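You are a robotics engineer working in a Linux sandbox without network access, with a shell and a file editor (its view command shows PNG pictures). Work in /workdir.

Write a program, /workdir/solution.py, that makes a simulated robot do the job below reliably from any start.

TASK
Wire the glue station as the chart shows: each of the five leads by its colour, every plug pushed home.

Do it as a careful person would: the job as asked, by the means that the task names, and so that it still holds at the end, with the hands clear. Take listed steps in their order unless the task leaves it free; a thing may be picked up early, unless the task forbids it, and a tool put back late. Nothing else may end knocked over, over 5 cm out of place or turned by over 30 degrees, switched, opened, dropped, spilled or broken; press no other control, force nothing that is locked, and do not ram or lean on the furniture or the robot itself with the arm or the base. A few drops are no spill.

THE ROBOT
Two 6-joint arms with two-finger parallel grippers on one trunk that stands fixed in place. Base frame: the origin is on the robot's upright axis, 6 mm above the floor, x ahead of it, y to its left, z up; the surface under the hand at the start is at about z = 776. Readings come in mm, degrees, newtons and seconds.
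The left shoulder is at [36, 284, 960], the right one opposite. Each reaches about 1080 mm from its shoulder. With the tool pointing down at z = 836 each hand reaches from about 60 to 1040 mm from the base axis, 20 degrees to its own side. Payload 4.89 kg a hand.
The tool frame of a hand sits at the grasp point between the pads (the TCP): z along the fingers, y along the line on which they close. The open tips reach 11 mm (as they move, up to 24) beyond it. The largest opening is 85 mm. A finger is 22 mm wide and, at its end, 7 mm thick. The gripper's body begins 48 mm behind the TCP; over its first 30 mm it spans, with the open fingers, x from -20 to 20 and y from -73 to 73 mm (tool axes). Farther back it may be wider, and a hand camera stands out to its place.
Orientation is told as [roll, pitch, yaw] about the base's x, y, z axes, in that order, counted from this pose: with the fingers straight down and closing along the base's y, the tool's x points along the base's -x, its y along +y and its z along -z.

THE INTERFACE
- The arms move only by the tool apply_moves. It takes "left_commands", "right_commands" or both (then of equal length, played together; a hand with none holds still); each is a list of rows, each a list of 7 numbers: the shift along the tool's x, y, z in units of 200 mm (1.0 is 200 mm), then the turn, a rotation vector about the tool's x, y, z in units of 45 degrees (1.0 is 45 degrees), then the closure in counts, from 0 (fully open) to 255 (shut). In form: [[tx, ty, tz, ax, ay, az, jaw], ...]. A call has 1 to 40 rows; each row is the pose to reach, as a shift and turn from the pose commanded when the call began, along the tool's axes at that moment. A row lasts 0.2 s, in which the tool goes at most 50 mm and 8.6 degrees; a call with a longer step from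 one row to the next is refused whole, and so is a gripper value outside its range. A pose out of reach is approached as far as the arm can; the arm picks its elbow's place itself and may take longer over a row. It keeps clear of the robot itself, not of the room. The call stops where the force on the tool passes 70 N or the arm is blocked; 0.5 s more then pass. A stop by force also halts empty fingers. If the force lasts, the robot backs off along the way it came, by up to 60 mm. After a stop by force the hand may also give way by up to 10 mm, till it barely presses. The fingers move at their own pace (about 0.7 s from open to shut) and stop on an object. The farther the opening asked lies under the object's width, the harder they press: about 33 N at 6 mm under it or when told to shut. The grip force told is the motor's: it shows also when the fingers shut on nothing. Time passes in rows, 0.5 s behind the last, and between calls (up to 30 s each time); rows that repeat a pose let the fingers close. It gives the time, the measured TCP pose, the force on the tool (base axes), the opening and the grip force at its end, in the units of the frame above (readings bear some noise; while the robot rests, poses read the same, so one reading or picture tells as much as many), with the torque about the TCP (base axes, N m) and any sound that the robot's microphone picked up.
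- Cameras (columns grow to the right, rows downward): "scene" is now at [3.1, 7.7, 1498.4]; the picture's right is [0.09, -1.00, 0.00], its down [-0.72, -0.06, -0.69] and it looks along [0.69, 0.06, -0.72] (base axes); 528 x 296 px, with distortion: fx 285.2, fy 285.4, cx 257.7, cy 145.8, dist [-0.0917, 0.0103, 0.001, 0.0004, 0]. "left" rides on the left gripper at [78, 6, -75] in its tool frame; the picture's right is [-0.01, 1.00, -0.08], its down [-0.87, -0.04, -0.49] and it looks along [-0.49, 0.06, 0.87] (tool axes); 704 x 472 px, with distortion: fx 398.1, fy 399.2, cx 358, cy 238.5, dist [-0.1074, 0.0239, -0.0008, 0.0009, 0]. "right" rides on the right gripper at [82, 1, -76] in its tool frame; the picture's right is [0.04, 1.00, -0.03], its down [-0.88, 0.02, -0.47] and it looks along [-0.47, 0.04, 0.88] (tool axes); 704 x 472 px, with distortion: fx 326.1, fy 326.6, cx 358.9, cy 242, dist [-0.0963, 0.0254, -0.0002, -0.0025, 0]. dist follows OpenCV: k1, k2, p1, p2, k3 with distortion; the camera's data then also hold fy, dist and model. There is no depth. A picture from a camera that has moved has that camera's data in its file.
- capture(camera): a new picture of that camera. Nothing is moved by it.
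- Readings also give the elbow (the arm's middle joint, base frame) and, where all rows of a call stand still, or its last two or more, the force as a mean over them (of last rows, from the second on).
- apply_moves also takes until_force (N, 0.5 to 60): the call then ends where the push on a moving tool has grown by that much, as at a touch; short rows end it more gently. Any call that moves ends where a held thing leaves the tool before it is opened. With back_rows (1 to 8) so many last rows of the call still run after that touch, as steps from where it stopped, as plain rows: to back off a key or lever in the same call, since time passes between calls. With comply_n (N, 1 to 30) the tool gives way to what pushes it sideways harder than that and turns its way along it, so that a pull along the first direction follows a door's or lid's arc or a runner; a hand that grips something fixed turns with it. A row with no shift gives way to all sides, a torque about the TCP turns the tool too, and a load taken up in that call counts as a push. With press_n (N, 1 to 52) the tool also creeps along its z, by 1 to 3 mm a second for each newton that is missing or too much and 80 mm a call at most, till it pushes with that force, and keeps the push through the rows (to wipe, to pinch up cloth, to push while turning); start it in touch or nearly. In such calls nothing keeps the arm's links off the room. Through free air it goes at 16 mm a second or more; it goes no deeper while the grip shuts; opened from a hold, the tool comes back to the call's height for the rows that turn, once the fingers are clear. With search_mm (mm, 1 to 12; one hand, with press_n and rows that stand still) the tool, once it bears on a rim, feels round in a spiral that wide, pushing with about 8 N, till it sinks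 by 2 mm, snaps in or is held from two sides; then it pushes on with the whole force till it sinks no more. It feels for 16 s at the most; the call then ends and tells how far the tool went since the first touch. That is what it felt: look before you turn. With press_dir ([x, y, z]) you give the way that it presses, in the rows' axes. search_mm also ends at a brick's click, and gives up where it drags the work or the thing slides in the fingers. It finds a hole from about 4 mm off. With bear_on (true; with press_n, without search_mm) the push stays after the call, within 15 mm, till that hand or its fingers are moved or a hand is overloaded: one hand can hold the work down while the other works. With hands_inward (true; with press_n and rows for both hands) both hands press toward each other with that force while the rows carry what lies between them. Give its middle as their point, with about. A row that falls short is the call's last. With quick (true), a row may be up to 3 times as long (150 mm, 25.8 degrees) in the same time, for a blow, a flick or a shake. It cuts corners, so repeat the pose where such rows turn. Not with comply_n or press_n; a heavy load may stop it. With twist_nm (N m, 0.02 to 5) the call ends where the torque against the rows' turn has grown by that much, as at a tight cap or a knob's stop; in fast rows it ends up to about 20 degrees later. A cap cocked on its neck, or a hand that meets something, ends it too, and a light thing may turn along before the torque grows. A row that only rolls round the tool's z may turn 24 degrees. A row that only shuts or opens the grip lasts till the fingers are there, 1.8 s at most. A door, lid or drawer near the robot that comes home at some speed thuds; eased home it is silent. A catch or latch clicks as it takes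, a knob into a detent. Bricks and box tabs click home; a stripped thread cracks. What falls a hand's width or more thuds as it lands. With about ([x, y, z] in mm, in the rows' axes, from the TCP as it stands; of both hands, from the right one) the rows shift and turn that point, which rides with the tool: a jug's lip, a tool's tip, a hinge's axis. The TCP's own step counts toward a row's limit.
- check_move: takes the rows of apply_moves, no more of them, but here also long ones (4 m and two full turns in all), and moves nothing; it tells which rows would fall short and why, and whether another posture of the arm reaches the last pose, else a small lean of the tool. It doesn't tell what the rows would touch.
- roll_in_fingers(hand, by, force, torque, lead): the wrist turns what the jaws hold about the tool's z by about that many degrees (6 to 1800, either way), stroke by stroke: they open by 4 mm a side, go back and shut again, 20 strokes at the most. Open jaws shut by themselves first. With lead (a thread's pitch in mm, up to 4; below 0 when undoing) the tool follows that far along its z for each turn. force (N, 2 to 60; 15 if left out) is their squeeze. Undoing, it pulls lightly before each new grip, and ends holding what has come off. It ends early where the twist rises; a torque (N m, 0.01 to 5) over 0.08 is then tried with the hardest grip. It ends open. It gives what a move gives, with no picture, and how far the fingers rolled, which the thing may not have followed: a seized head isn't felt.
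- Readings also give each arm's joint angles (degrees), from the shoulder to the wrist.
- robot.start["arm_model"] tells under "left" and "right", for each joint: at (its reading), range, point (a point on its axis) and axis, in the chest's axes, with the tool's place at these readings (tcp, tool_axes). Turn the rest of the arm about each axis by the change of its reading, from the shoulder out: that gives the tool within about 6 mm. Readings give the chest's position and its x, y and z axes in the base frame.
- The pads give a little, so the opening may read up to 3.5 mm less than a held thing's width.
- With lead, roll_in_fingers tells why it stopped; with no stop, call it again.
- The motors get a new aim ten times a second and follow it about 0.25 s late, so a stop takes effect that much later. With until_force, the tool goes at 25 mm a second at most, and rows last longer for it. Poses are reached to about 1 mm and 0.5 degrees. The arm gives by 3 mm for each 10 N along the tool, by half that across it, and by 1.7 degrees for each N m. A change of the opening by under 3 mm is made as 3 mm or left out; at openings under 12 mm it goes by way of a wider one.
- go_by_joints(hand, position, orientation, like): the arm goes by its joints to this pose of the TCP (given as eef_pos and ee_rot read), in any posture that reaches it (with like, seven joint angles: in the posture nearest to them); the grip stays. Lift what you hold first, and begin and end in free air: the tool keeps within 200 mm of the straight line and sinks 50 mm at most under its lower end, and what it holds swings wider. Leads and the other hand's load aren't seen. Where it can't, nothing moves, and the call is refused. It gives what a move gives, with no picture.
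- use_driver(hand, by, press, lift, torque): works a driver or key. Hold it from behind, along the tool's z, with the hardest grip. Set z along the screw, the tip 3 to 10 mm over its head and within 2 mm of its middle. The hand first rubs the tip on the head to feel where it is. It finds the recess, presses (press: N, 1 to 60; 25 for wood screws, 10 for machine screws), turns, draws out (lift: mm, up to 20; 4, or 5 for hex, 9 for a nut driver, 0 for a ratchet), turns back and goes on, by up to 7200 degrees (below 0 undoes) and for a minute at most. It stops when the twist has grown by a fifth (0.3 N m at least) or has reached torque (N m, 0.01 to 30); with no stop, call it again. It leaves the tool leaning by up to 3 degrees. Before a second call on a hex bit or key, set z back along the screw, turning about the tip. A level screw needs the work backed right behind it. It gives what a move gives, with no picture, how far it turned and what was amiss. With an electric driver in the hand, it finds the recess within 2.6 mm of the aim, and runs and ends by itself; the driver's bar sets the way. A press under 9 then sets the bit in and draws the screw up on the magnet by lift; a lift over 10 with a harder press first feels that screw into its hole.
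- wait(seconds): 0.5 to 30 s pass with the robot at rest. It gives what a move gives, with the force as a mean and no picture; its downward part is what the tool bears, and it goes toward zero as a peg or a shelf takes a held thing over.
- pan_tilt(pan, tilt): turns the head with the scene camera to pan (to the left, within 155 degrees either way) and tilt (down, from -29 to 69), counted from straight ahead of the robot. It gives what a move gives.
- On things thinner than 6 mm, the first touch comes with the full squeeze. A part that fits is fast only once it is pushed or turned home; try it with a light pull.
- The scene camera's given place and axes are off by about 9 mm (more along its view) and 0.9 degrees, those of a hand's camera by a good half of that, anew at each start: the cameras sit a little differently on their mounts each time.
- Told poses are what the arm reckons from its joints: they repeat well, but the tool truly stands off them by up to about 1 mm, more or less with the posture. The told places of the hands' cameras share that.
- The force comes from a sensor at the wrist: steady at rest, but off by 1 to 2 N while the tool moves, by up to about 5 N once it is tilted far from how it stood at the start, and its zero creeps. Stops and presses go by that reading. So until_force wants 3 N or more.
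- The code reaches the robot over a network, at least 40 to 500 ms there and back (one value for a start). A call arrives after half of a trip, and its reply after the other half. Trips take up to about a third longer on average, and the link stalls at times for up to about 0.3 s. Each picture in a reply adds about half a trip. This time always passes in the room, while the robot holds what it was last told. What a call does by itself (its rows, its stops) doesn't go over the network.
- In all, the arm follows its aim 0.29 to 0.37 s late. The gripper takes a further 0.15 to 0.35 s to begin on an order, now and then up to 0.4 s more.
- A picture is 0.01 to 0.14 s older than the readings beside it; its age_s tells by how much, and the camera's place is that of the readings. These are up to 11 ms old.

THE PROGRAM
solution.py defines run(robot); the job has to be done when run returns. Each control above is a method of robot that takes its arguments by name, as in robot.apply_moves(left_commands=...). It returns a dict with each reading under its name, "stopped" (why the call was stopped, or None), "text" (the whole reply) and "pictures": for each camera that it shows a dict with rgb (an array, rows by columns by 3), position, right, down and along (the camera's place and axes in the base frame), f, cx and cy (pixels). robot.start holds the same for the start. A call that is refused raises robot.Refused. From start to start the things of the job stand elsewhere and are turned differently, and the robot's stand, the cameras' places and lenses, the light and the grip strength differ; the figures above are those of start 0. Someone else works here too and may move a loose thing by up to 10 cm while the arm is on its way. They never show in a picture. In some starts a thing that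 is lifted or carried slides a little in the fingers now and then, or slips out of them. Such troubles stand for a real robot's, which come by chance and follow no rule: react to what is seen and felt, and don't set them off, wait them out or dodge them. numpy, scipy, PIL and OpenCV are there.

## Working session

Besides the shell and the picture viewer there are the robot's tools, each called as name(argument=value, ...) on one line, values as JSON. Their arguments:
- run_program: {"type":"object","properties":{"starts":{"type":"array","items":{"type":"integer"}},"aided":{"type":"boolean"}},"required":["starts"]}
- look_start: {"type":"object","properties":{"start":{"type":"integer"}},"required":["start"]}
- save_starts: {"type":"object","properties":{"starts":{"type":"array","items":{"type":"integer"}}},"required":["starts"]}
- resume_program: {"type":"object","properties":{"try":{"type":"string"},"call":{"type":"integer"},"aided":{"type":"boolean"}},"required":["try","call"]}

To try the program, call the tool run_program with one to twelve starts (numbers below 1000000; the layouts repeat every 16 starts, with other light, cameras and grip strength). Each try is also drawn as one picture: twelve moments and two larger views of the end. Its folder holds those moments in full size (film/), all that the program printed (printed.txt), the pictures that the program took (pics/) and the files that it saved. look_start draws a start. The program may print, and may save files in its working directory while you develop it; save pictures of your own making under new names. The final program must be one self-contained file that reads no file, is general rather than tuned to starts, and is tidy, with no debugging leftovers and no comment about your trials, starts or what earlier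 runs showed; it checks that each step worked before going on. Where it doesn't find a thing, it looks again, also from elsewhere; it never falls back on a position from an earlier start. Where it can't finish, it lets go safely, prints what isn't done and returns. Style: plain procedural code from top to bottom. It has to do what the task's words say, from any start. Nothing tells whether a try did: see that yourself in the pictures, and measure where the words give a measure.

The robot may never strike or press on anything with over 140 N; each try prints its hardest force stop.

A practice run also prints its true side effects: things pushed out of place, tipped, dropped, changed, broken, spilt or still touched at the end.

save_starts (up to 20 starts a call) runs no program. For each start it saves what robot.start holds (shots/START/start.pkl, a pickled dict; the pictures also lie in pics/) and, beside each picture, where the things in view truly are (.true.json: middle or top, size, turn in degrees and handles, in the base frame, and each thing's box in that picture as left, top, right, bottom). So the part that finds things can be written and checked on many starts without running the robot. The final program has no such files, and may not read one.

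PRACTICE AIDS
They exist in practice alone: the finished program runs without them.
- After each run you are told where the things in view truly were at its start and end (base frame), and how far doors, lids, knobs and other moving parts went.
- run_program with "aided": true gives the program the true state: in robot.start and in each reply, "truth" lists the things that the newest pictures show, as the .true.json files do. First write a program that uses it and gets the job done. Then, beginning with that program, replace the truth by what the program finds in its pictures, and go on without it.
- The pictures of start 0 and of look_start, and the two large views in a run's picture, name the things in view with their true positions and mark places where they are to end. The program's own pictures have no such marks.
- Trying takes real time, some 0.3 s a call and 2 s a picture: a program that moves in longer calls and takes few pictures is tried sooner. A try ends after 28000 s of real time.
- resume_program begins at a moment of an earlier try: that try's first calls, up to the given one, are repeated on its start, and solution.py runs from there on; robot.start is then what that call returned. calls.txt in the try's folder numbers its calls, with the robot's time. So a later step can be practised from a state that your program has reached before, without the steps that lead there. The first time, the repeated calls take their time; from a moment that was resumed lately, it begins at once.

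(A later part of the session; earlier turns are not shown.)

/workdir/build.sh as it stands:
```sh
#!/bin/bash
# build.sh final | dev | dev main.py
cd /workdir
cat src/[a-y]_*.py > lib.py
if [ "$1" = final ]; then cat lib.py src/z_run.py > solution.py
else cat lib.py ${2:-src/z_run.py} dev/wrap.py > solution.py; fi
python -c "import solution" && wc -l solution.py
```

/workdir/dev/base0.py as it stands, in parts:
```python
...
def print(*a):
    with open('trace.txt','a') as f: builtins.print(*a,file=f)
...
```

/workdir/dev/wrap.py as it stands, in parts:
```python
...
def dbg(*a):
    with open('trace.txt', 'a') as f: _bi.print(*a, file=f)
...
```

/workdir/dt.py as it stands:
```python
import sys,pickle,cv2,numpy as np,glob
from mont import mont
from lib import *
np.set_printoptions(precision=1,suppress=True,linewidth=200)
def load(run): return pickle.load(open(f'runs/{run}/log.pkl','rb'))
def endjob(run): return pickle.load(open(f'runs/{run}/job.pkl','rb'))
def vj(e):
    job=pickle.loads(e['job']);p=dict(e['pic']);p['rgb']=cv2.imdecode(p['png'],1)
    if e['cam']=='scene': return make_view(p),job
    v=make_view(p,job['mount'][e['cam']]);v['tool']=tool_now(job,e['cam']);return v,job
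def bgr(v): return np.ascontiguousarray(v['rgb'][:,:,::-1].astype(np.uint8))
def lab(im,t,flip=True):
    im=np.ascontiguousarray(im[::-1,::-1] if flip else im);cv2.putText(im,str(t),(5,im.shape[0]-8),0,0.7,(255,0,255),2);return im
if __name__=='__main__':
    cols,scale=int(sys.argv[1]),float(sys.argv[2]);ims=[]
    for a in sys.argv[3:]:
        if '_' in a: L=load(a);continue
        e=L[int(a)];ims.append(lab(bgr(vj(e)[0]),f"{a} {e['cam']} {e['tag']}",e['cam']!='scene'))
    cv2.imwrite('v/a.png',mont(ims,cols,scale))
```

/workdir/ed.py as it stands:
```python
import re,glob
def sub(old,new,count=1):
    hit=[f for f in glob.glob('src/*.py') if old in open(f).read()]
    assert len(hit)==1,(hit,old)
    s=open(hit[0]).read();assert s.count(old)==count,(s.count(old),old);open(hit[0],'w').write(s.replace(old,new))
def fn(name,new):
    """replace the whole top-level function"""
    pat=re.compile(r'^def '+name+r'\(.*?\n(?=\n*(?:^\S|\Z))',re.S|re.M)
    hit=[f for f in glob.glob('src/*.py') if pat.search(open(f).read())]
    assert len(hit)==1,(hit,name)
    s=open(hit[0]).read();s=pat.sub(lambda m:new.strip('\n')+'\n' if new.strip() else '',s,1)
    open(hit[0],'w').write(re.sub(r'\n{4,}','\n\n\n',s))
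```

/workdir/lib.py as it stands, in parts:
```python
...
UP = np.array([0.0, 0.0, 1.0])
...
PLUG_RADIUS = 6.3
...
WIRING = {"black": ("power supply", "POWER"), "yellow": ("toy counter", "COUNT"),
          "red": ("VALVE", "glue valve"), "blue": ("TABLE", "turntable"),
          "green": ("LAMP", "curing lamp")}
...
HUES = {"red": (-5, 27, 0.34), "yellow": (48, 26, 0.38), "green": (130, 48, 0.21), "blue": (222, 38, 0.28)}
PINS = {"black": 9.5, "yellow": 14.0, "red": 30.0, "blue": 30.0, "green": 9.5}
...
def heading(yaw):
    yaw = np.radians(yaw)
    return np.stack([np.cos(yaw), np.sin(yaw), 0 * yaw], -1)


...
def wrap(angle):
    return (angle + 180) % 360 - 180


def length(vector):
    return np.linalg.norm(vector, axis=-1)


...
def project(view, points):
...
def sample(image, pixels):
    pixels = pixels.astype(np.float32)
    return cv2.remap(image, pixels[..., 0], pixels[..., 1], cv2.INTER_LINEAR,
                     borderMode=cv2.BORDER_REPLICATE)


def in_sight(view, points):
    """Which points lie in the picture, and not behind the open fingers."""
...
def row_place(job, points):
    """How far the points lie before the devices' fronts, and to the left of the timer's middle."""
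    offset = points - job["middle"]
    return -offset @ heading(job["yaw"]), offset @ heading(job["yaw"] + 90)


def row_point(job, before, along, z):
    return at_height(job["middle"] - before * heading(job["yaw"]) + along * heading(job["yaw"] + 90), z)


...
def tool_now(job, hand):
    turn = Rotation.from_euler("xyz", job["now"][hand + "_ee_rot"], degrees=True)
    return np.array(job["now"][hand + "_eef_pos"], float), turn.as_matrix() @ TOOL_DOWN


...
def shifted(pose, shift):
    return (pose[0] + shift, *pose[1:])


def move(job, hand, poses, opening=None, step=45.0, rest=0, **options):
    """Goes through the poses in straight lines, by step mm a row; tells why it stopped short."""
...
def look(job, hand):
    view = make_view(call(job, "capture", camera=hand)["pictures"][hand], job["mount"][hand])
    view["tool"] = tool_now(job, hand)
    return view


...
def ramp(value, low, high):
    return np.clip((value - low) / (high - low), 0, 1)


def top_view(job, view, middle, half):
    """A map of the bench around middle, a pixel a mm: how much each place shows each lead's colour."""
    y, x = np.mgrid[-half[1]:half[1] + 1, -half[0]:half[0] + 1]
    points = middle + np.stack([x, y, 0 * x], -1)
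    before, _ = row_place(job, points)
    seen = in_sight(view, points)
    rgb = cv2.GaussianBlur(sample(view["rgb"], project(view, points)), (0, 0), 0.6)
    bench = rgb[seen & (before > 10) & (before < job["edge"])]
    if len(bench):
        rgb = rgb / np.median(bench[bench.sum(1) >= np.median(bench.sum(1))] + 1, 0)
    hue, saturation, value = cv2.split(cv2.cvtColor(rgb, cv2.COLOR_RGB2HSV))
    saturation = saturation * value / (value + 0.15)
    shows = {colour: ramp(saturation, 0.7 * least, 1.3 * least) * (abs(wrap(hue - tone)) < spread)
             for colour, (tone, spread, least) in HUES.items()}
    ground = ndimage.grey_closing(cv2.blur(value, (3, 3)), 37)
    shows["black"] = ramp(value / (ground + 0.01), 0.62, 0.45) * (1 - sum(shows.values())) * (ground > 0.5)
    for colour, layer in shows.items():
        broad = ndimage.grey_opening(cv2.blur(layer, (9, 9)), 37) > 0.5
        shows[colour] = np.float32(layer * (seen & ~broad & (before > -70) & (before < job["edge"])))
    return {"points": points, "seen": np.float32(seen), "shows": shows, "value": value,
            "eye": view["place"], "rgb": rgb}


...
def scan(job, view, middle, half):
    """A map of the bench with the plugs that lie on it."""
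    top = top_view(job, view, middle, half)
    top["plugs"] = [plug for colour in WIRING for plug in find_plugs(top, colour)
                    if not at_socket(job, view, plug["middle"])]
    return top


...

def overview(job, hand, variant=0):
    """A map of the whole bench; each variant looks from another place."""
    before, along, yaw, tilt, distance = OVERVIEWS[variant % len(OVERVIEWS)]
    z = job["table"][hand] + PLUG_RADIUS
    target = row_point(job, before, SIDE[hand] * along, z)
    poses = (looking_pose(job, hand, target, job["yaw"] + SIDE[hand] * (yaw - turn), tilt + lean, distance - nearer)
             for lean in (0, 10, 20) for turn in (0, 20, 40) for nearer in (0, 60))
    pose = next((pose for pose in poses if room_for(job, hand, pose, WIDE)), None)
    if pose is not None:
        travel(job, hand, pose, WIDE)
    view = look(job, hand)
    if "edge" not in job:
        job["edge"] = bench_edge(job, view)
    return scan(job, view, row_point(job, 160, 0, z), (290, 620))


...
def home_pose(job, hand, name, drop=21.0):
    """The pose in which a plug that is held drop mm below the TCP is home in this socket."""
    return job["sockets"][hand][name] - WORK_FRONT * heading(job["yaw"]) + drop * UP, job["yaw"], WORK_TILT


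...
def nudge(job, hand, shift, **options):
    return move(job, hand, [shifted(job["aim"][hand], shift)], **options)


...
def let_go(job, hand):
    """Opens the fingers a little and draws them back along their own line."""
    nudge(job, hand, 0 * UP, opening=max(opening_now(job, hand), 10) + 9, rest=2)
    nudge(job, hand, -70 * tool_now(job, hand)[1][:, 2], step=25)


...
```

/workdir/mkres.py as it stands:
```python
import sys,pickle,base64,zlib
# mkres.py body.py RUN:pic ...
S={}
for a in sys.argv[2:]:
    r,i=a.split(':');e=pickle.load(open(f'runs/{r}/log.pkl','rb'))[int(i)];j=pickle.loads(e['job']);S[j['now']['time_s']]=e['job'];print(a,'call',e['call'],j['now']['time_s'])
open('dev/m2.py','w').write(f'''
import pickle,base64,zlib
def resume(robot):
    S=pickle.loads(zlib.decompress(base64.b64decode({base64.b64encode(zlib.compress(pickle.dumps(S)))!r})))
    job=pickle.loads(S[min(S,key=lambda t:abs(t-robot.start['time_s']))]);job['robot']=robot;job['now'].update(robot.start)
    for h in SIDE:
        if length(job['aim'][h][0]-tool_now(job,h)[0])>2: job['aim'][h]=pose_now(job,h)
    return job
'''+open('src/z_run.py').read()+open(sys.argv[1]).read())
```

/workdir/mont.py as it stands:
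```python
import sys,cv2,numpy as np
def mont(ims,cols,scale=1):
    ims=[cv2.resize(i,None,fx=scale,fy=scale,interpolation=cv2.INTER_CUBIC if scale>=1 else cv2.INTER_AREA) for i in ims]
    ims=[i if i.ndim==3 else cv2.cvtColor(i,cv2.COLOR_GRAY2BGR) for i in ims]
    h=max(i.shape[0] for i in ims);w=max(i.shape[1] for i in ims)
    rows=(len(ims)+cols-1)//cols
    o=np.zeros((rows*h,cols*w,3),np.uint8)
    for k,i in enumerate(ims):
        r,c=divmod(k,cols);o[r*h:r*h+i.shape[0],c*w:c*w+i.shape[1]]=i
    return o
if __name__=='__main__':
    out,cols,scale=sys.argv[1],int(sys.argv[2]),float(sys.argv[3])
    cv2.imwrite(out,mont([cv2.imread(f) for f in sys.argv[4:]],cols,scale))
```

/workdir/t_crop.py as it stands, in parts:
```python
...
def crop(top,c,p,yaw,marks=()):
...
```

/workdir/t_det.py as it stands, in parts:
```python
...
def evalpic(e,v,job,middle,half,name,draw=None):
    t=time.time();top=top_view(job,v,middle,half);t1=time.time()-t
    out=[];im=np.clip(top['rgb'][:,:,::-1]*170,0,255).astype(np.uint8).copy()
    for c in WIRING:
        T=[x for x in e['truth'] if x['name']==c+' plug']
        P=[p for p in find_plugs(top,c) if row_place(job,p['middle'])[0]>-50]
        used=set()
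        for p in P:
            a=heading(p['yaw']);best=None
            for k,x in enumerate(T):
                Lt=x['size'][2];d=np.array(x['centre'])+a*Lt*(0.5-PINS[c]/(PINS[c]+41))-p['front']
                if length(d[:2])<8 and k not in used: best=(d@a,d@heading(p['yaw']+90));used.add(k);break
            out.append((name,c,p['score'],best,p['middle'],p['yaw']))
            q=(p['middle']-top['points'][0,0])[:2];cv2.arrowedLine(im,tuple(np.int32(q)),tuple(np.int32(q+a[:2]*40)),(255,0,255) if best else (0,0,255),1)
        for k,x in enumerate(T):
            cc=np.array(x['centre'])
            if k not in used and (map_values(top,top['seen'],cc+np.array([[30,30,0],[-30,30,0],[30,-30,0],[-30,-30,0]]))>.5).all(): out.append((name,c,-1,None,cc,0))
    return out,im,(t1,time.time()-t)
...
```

View /workdir/v/a.png

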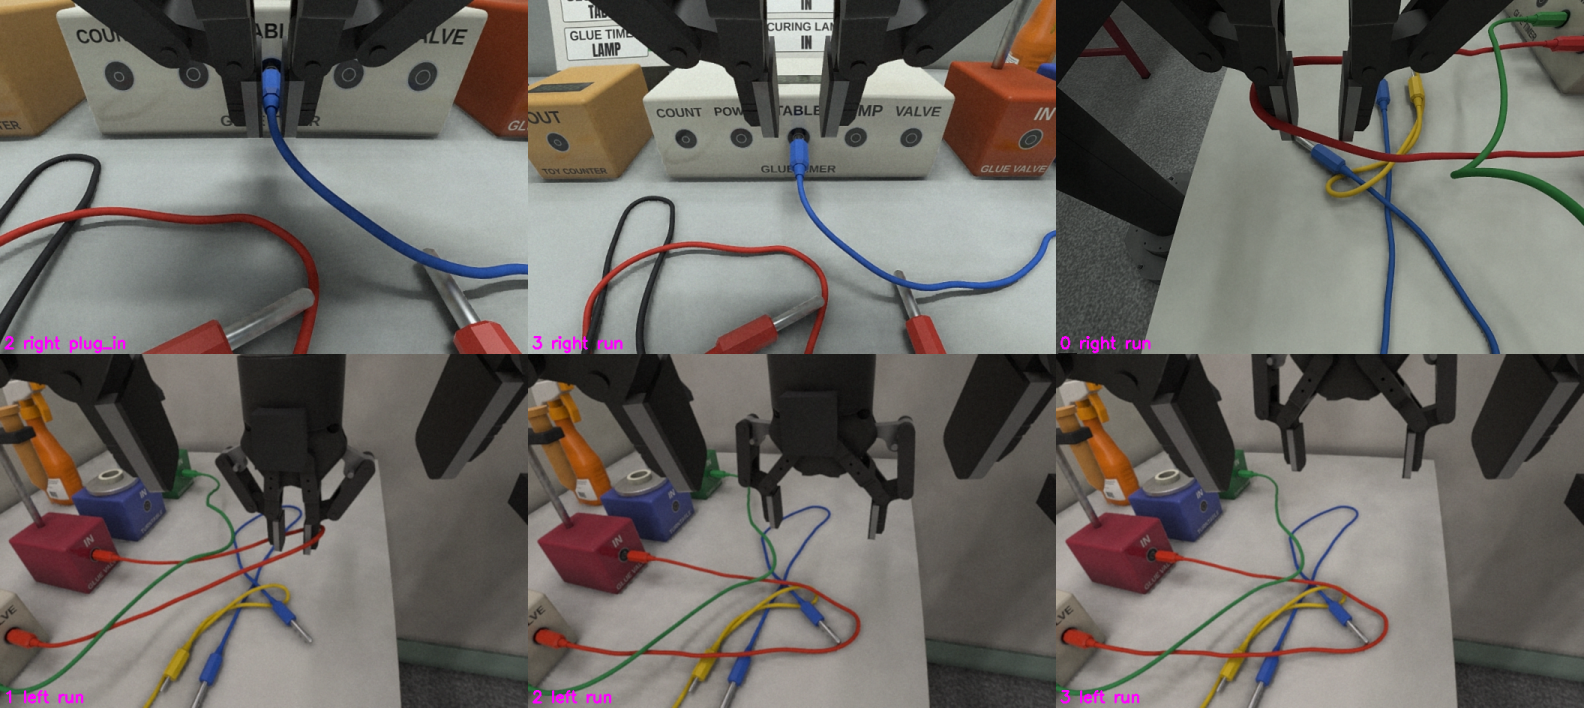

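```bash
cd /workdir && cat > dev/b.py <<'E'

def run(robot):
    job=resume(robot);hand='right';name='TABLE'
    A=np.array([heading(job['yaw']),heading(job['yaw']+90),UP]);ahead=A[0]
    home=home_pose(job,hand,name,20.8);S=job['sockets'][hand][name]
    nudge(job,hand,0*UP,rest=2)
    f0=np.array(job['now']['right_contact_force']);t0=np.array(job['now']['right_torque'])
    def rd(tag):
        f=np.array(job['now']['right_contact_force'])-f0;t=np.array(job['now']['right_torque'])-t0
        p=tool_now(job,hand)[0];ts=t*1000+np.cross(p-S,f)
        dbg('R',tag,'pos',A@(p-home[0]),'F',A@f,'Tsock',A@ts,job['now']['right_ee_rot'],job['sounds'][-1]);return A@f
    move(job,hand,[shifted(home,-24*ahead)],step=3,rest=2);f=rd('g')
    for i in range(30):
        nudge(job,hand,np.array([2.0*(f[0]>-24),f[1]/7,f[2]/6])@A,rest=2);f=rd('g')
        if f[0]<-24 and abs(f[1:]).max()<2.5: break
    nudge(job,hand,f[0]/3.5*ahead);short=(home[0]-tool_now(job,hand)[0])@ahead
    start=home_pose(job, hand, name, 15.2)
    nudge(job, hand, 0 * UP, opening=22, rest=2)
    move(job, hand, [shifted(start, -(short + 32) * ahead)], step=8)
    nudge(job, hand, 0 * UP, opening=8, rest=2)
    nudge(job,hand,7*ahead,step=2,rest=2);f=rd('s')
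    for i in range(30):
        nudge(job,hand,np.array([2.5*(f[0]>-56),f[1]/7,f[2]/6])@A,rest=2);f=rd('s')
        if (f[0]<-56 and abs(f[1:]).max()<2) or 'snap' in job['sounds'][-1]: break
    look(job,hand)
    if 'snap' not in ' '.join(job['sounds'][-3:]):
      for d in ((1.5,0),(-3,0),(1.5,1.5),(0,-3),(0,1.5)):
        nudge(job,hand,np.array([0,*d])@A,rest=2);rd('w')
    let_go(job,hand);look(job,hand)
E
python mkres.py dev/b.py 009_start5:39 && bash build.sh dev dev/m2.py
```

```text
009_start5:39 call 115 237.8
1135 solution.py
```

resume_program(try="009_start5", call=115, aided=true)

```text
start 5: the program ran to its end; ended at 290 s after 30 calls; force stops 0; side effects: none; picture: runs/012_start5/film.png
truly, at the start (base frame, mm): black lead middle [619.0, 149.0, 708.0]; black plug middle [514.0, 76.0, 711.0], turned 179.0 degrees; black plug middle [566.0, -12.0, 711.0], turned 8.0 degrees; yellow lead middle [752.0, -289.0, 706.0]; yellow plug middle [736.0, -120.0, 711.0], turned -133.0 degrees; yellow plug middle [730.0, -205.0, 711.0], turned -115.0 degrees; red lead middle [700.0, 175.0, 707.0]; red plug middle [658.0, 36.0, 711.0], turned -142.0 degrees; red plug middle [779.0, 20.0, 711.0], turned -128.0 degrees; blue lead middle [646.0, -256.0, 707.0]; blue plug middle [590.0, -93.0, 711.0], turned -153.0 degrees; blue plug middle [699.0, -105.0, 711.0], turned 0.0 degrees; green lead middle [566.0, -300.0, 707.0]; green plug middle [519.0, -184.0, 711.0], turned -30.0 degrees; green plug middle [544.0, -146.0, 711.0], turned 43.0 degrees; bench cleaner bottle trigger middle [1014.0, -286.0, 878.0], turned to -0.0 degrees (shut 0.0, open 20.0)
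truly, at the end (base frame, mm): black lead middle [651.0, 110.0, 709.0]; black plug middle [511.0, 71.0, 711.0], turned 141.0 degrees; black plug middle [565.0, -12.0, 711.0], turned 179.0 degrees; yellow lead middle [640.0, -286.0, 709.0]; yellow plug middle [634.0, -117.0, 711.0], turned -14.0 degrees; yellow plug middle [659.0, -178.0, 711.0], turned 146.0 degrees; red lead middle [645.0, 42.0, 711.0]; red plug middle [660.0, 38.0, 711.0], turned 56.0 degrees; red plug middle [665.0, -41.0, 711.0], turned -80.0 degrees; blue lead middle [677.0, -128.0, 713.0]; blue plug middle [590.0, -85.0, 711.0], turned 167.0 degrees; blue plug middle [793.0, 31.0, 746.0], turned 115.0 degrees; green lead middle [565.0, -301.0, 707.0]; green plug middle [519.0, -184.0, 711.0], turned -32.0 degrees; green plug middle [544.0, -146.0, 711.0], turned 57.0 degrees; wiring chart middle [1018.0, 161.0, 858.0], turned -86.0 degrees
truly, parts that move: bench cleaner bottle trigger turns from 0 (shut) to 20 (open) degrees: -0 at the start, -0 to -0 on the way, -0 at the end
```

```bash
cd /workdir && grep "^R" runs/012_start5/trace.txt | tr -s ' '
```

```text
R g pos [-24.4 -0.4 0.1] F [-0.3 -1.9 0.1] Tsock [19.4 1.4 15. ] [-0.3, -29.9, 4.8] 
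R g pos [-22.4 -0.1 0.1] F [-0.4 -2.1 0. ] Tsock [ 21.8 -26. 10.5] [-0.3, -29.9, 4.8] 
R g pos [-20.5 -0.5 -0.1] F [-3. -0.7 0.4] Tsock [-43. 2. -40.4] [0.3, -29.9, 4.5] 
R g pos [-19.9 -0.3 0.1] F [-6.3 -0.8 0.4] Tsock [ -6.9 -30.6 -15.1] [0.3, -29.8, 4.5] 
R g pos [-18.5 -0.8 0.2] F [-7.7 -1.3 0.4] Tsock [31. 36. 1.] [0.0, -29.8, 5.0] 
R g pos [-18.4 -0.6 0.5] F [-12.3 -2. 0. ] Tsock [-12. 53.8 -37.7] [-0.1, -29.5, 4.9] 
R g pos [-14.5 -0.9 0.4] F [-6.8 -0.9 -0.4] Tsock [ 1.4 1.9 -10.8] [0.0, -29.7, 5.0] 
R g pos [-14. -0.8 0.5] F [-12.4 -2.1 1.1] Tsock [21.1 -7.3 -4.9] [0.0, -29.6, 4.9] 
R g pos [-12.2 -0.7 0.6] F [-12. -1. -0.3] Tsock [ -3.9 54.8 -12.6] [0.0, -29.4, 5.0] 
R g pos [-12.2 -0.6 0.7] F [-18. -1.9 2. ] Tsock [ 7. 43.5 -19.8] [-0.1, -29.3, 5.0] 
R g pos [-10.6 -0.7 0.9] F [-19.7 -0.9 0.1] Tsock [-25.4 11. -28.8] [0.0, -29.0, 5.1] 
R g pos [-10.5 -0.6 1. ] F [-26.8 -1.5 0.6] Tsock [ 33.7 -160.4 -61.4] [0.0, -28.9, 5.1] 
R s pos [-35.2 -0.3 -5.9] F [-5.2 0.2 0.7] Tsock [ 59.9 131.1 55.3] [0.0, -30.3, 4.5] 
R s pos [-35.2 -0.1 -6. ] F [-11.4 -1.1 2. ] Tsock [ 37.8 102.5 35.9] [-0.1, -30.2, 4.4] 
R s pos [-35.1 -0. -5.9] F [-18.9 -0.5 2.1] Tsock [-16.2 180.3 -19.6] [-0.2, -29.8, 4.5] 
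R s pos [-35. 0.2 -5.8] F [-26. -2.5 2.7] Tsock [ 19.7 168.5 79.9] [-0.3, -29.5, 4.5] 
R s pos [-34.9 0.2 -5.7] F [-34.3 -2.6 3.5] Tsock [ 15.4 149.5 93.2] [-0.3, -29.2, 4.6] 
R s pos [-34.8 0.2 -5.6] F [-39.3 -2.2 2.5] Tsock [ 19. 128.9 89.3] [-0.3, -28.8, 4.7] 
R s pos [-30.7 0. -5.5] F [-35.2 -1. 1.2] Tsock [-3.1 53.9 58.5] [-0.3, -28.8, 4.7] 
R s pos [-24.8 -0.1 -5.2] F [-24.5 1.4 0.8] Tsock [-36.8 112.4 23.2] [0.6, -29.0, 4.3] 
R s pos [-22.9 -0.2 -5.3] F [-27.4 0.1 -0.4] Tsock [41. 85.3 51.3] [0.1, -29.0, 4.4] snap
```

```bash
cd /workdir
cat > t_det2.py <<'E'
from dt import *
from t_crop import crop
ims=[];n=0;S=[]
for r in sys.argv[1:]:
    L=load(r)
    for i,e in enumerate(L):
        if e['tag']!='overview':continue
        v,job=vj(e)
        if len(job['sockets']['left'])<10: continue
        z=job['table'][e['cam']]+PLUG_RADIUS
        top=scan(job,v,row_point(job,160,0,z),(290,620))
        for c in WIRING:
            T=[np.array(x['centre']) for x in e['truth'] if x['name']==c+' plug' and not(x['centre'][2]>z+28 and row_place(job,np.array(x['centre']))[0]<30)]
            P=[p for p in top['plugs'] if p['colour']==c];good=set();sc=[]
            for t in T:
                a=v['place']+(t-v['place'])*(z-v['place'][2])/(t[2]-v['place'][2]);n+=1
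                m=[k for k,p in enumerate(P) if length(p['middle']+heading(p['yaw'])*(PINS[c]-11)/2-a)<8]
                s=P[m[0]]['score'] if m else 0;good|=set(m[:1]);sc.append(s);S.append(s)
                if s<1.0:
                    o=crop(top,c,a,P[m[0]]['yaw'] if m else 0);cv2.putText(o,f"{r[9:]}/{i} {c[:3]} {s:.2f} z{t[2]-z:.0f}",(2,12),0,0.4,(255,255,255),1);ims.append(o)
            for k,p in enumerate(P):
                if k not in good and sc and p['score']>max(min(sc),0.95):
                    o=crop(top,c,p['middle'],p['yaw']);cv2.putText(o,f"F {r[9:]}/{i} {c[:3]} {p['score']:.2f}",(2,12),0,0.4,(255,0,255),1);ims.append(o)
print(n,len(ims),np.percentile(S,[1,5,10,25,50])*10)
if ims: cv2.imwrite('v/a.png',mont(ims[::len(ims)//42+1],7,1.0))
E
time python t_det2.py 009_start{0,3,5,9}
```

```text
624 59 [ 0.   0.  10.4 12.9 13.7]
real	1m13.819s
user	1m10.519s
sys	0m2.614s
```

View /workdir/v/a.png

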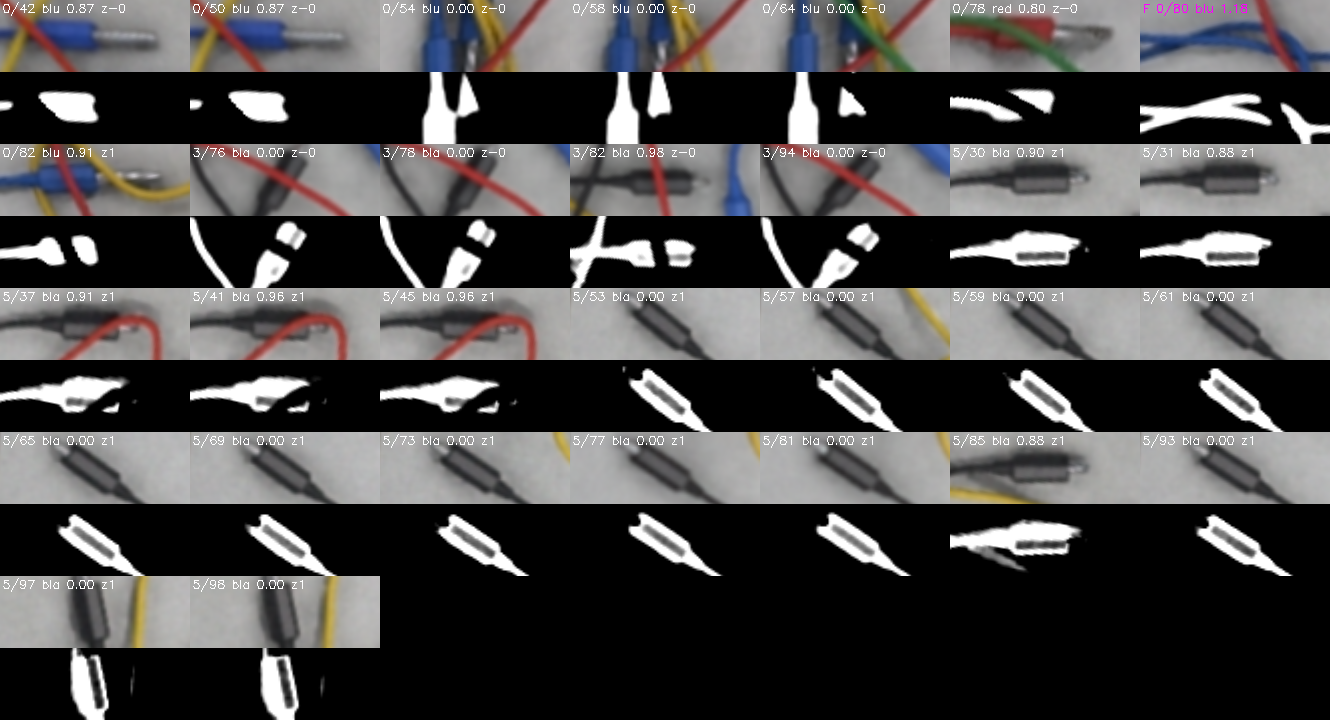

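```bash
cd /workdir && python - <<'E'
from ed import *
sub('''    for colour, layer in shows.items():
        broad =''','''    covered = np.maximum(sum(shows.values()), ramp(value / (ground + 0.01), 0.85, 0.7))
    for colour, layer in shows.items():
        bridged = cv2.morphologyEx(layer, cv2.MORPH_CLOSE, cv2.getStructuringElement(cv2.MORPH_ELLIPSE, (13, 13)))
        layer = np.maximum(layer, np.minimum(bridged, covered if colour == "black" else crossing - layer))
        broad =''')
sub('''    covered = np.maximum(sum(shows.values()),''','''    crossing = ndimage.maximum_filter(sum(shows.values()), 1)
    covered = np.maximum(sum(shows.values()),''')
fn('top_view','''
def lead_colours(rgb):
    """How much each pixel of a white-balanced map shows each lead's colour."""
    hue, saturation, value = cv2.split(cv2.cvtColor(rgb, cv2.COLOR_RGB2HSV))
    saturation = saturation * value / (value + 0.15)
    layers = {colour: ramp(saturation, 0.7 * least, 1.3 * least) * (abs(wrap(hue - tone)) < spread)
              for colour, (tone, spread, least) in HUES.items()}
    ground = ndimage.grey_closing(cv2.blur(value, (3, 3)), 37) + 0.01
    layers["black"] = ramp(value / ground, 0.62, 0.45) * (1 - sum(layers.values())) * (ground > 0.5)
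    shows = {}
    for colour, layer in layers.items():
        # Gaps are bridged where another cable crosses, or where a black plug's top face shines.
        cover = ndimage.maximum_filter(sum(layers.values()) - layer, 3)
        cover = np.maximum(cover, ramp(value / ground, 0.85, 0.7) * (colour == "black"))
        bridged = cv2.morphologyEx(layer, cv2.MORPH_CLOSE, cv2.getStructuringElement(cv2.MORPH_ELLIPSE, (13, 13)))
        narrow = ndimage.grey_opening(cv2.blur(layer, (9, 9)), 37) < 0.5
        shows[colour] = np.maximum(layer, np.minimum(bridged, cover)) * narrow
    return shows


def top_view(job, view, middle, half):
    """A level map around middle, a pixel a mm, with the leads' colours."""
    y, x = np.mgrid[-half[1]:half[1] + 1, -half[0]:half[0] + 1]
    points = middle + np.stack([x, y, 0 * x], -1)
    before, _ = row_place(job, points)
    seen = in_sight(view, points)
    rgb = cv2.GaussianBlur(sample(view["rgb"], project(view, points)), (0, 0), 0.6)
    bench = rgb[seen & (before > 10) & (before < job["edge"])]
    if len(bench):
        rgb = rgb / np.median(bench[bench.sum(1) >= np.median(bench.sum(1))] + 1, 0)
    inside = seen & (before > -70) & (before < job["edge"])
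    shows = {colour: np.float32(layer * inside) for colour, layer in lead_colours(rgb).items()}
    return {"points": points, "seen": np.float32(seen), "shows": shows, "value": rgb.max(2),
            "eye": view["place"], "rgb": rgb}
''')
E
bash build.sh dev; python t_det2.py 009_start{0,3,5,9}; python t_det.py | tail -n +13 | cut -c1-90 | awk '/BAD/{n++; if(n>5) next} /score/{n=0} /low/{next} {print}' | head -16
```

```text
1110 solution.py
624 13 [ 8.7 11.5 12.  13.3 13.8]
far 233 score [ 9.2 10.8 12.4 13.5 14. ] err [[-6.  -1.   1.3  3.5  5. ]
 [-2.9 -1.5  0.2  1.8  3.4]]
74
  BAD 3/16/far black 1.16 [619.8  63.5 770. ] -99
  BAD 5/16/far black 1.1 [798.2   6.  711. ] -78
  BAD 3/31/far black 1.1 [620.4  65.  770. ] -98
  BAD 11/16/far black 1.03 [554.8 247.4 763. ] -177
  BAD 11/31/far black 1.02 [555.  247.5 763. ] -175
near 63 score [ 8.2 10.5 12.4 13.7 14. ] err [[-1.9 -0.6  0.9  3.6  6.5]
 [-1.1 -0.9  0.3  1.4  2.8]]
20
  BAD 11/18/near black 1.2 [556.8 250.2 763. ] 0
  BAD 8/33/near green 1.19 [ 570.7 -215.9  799. ] -87
  BAD 3/32/near blue 1.04 [ 765.3 -238.4  770. ] 37
  BAD 3/32/near blue 1.03 [ 740.4 -259.3  770. ] -145
  BAD 15/33/near blue 0.99 [ 570.8 -165.7  791. ] -134
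```

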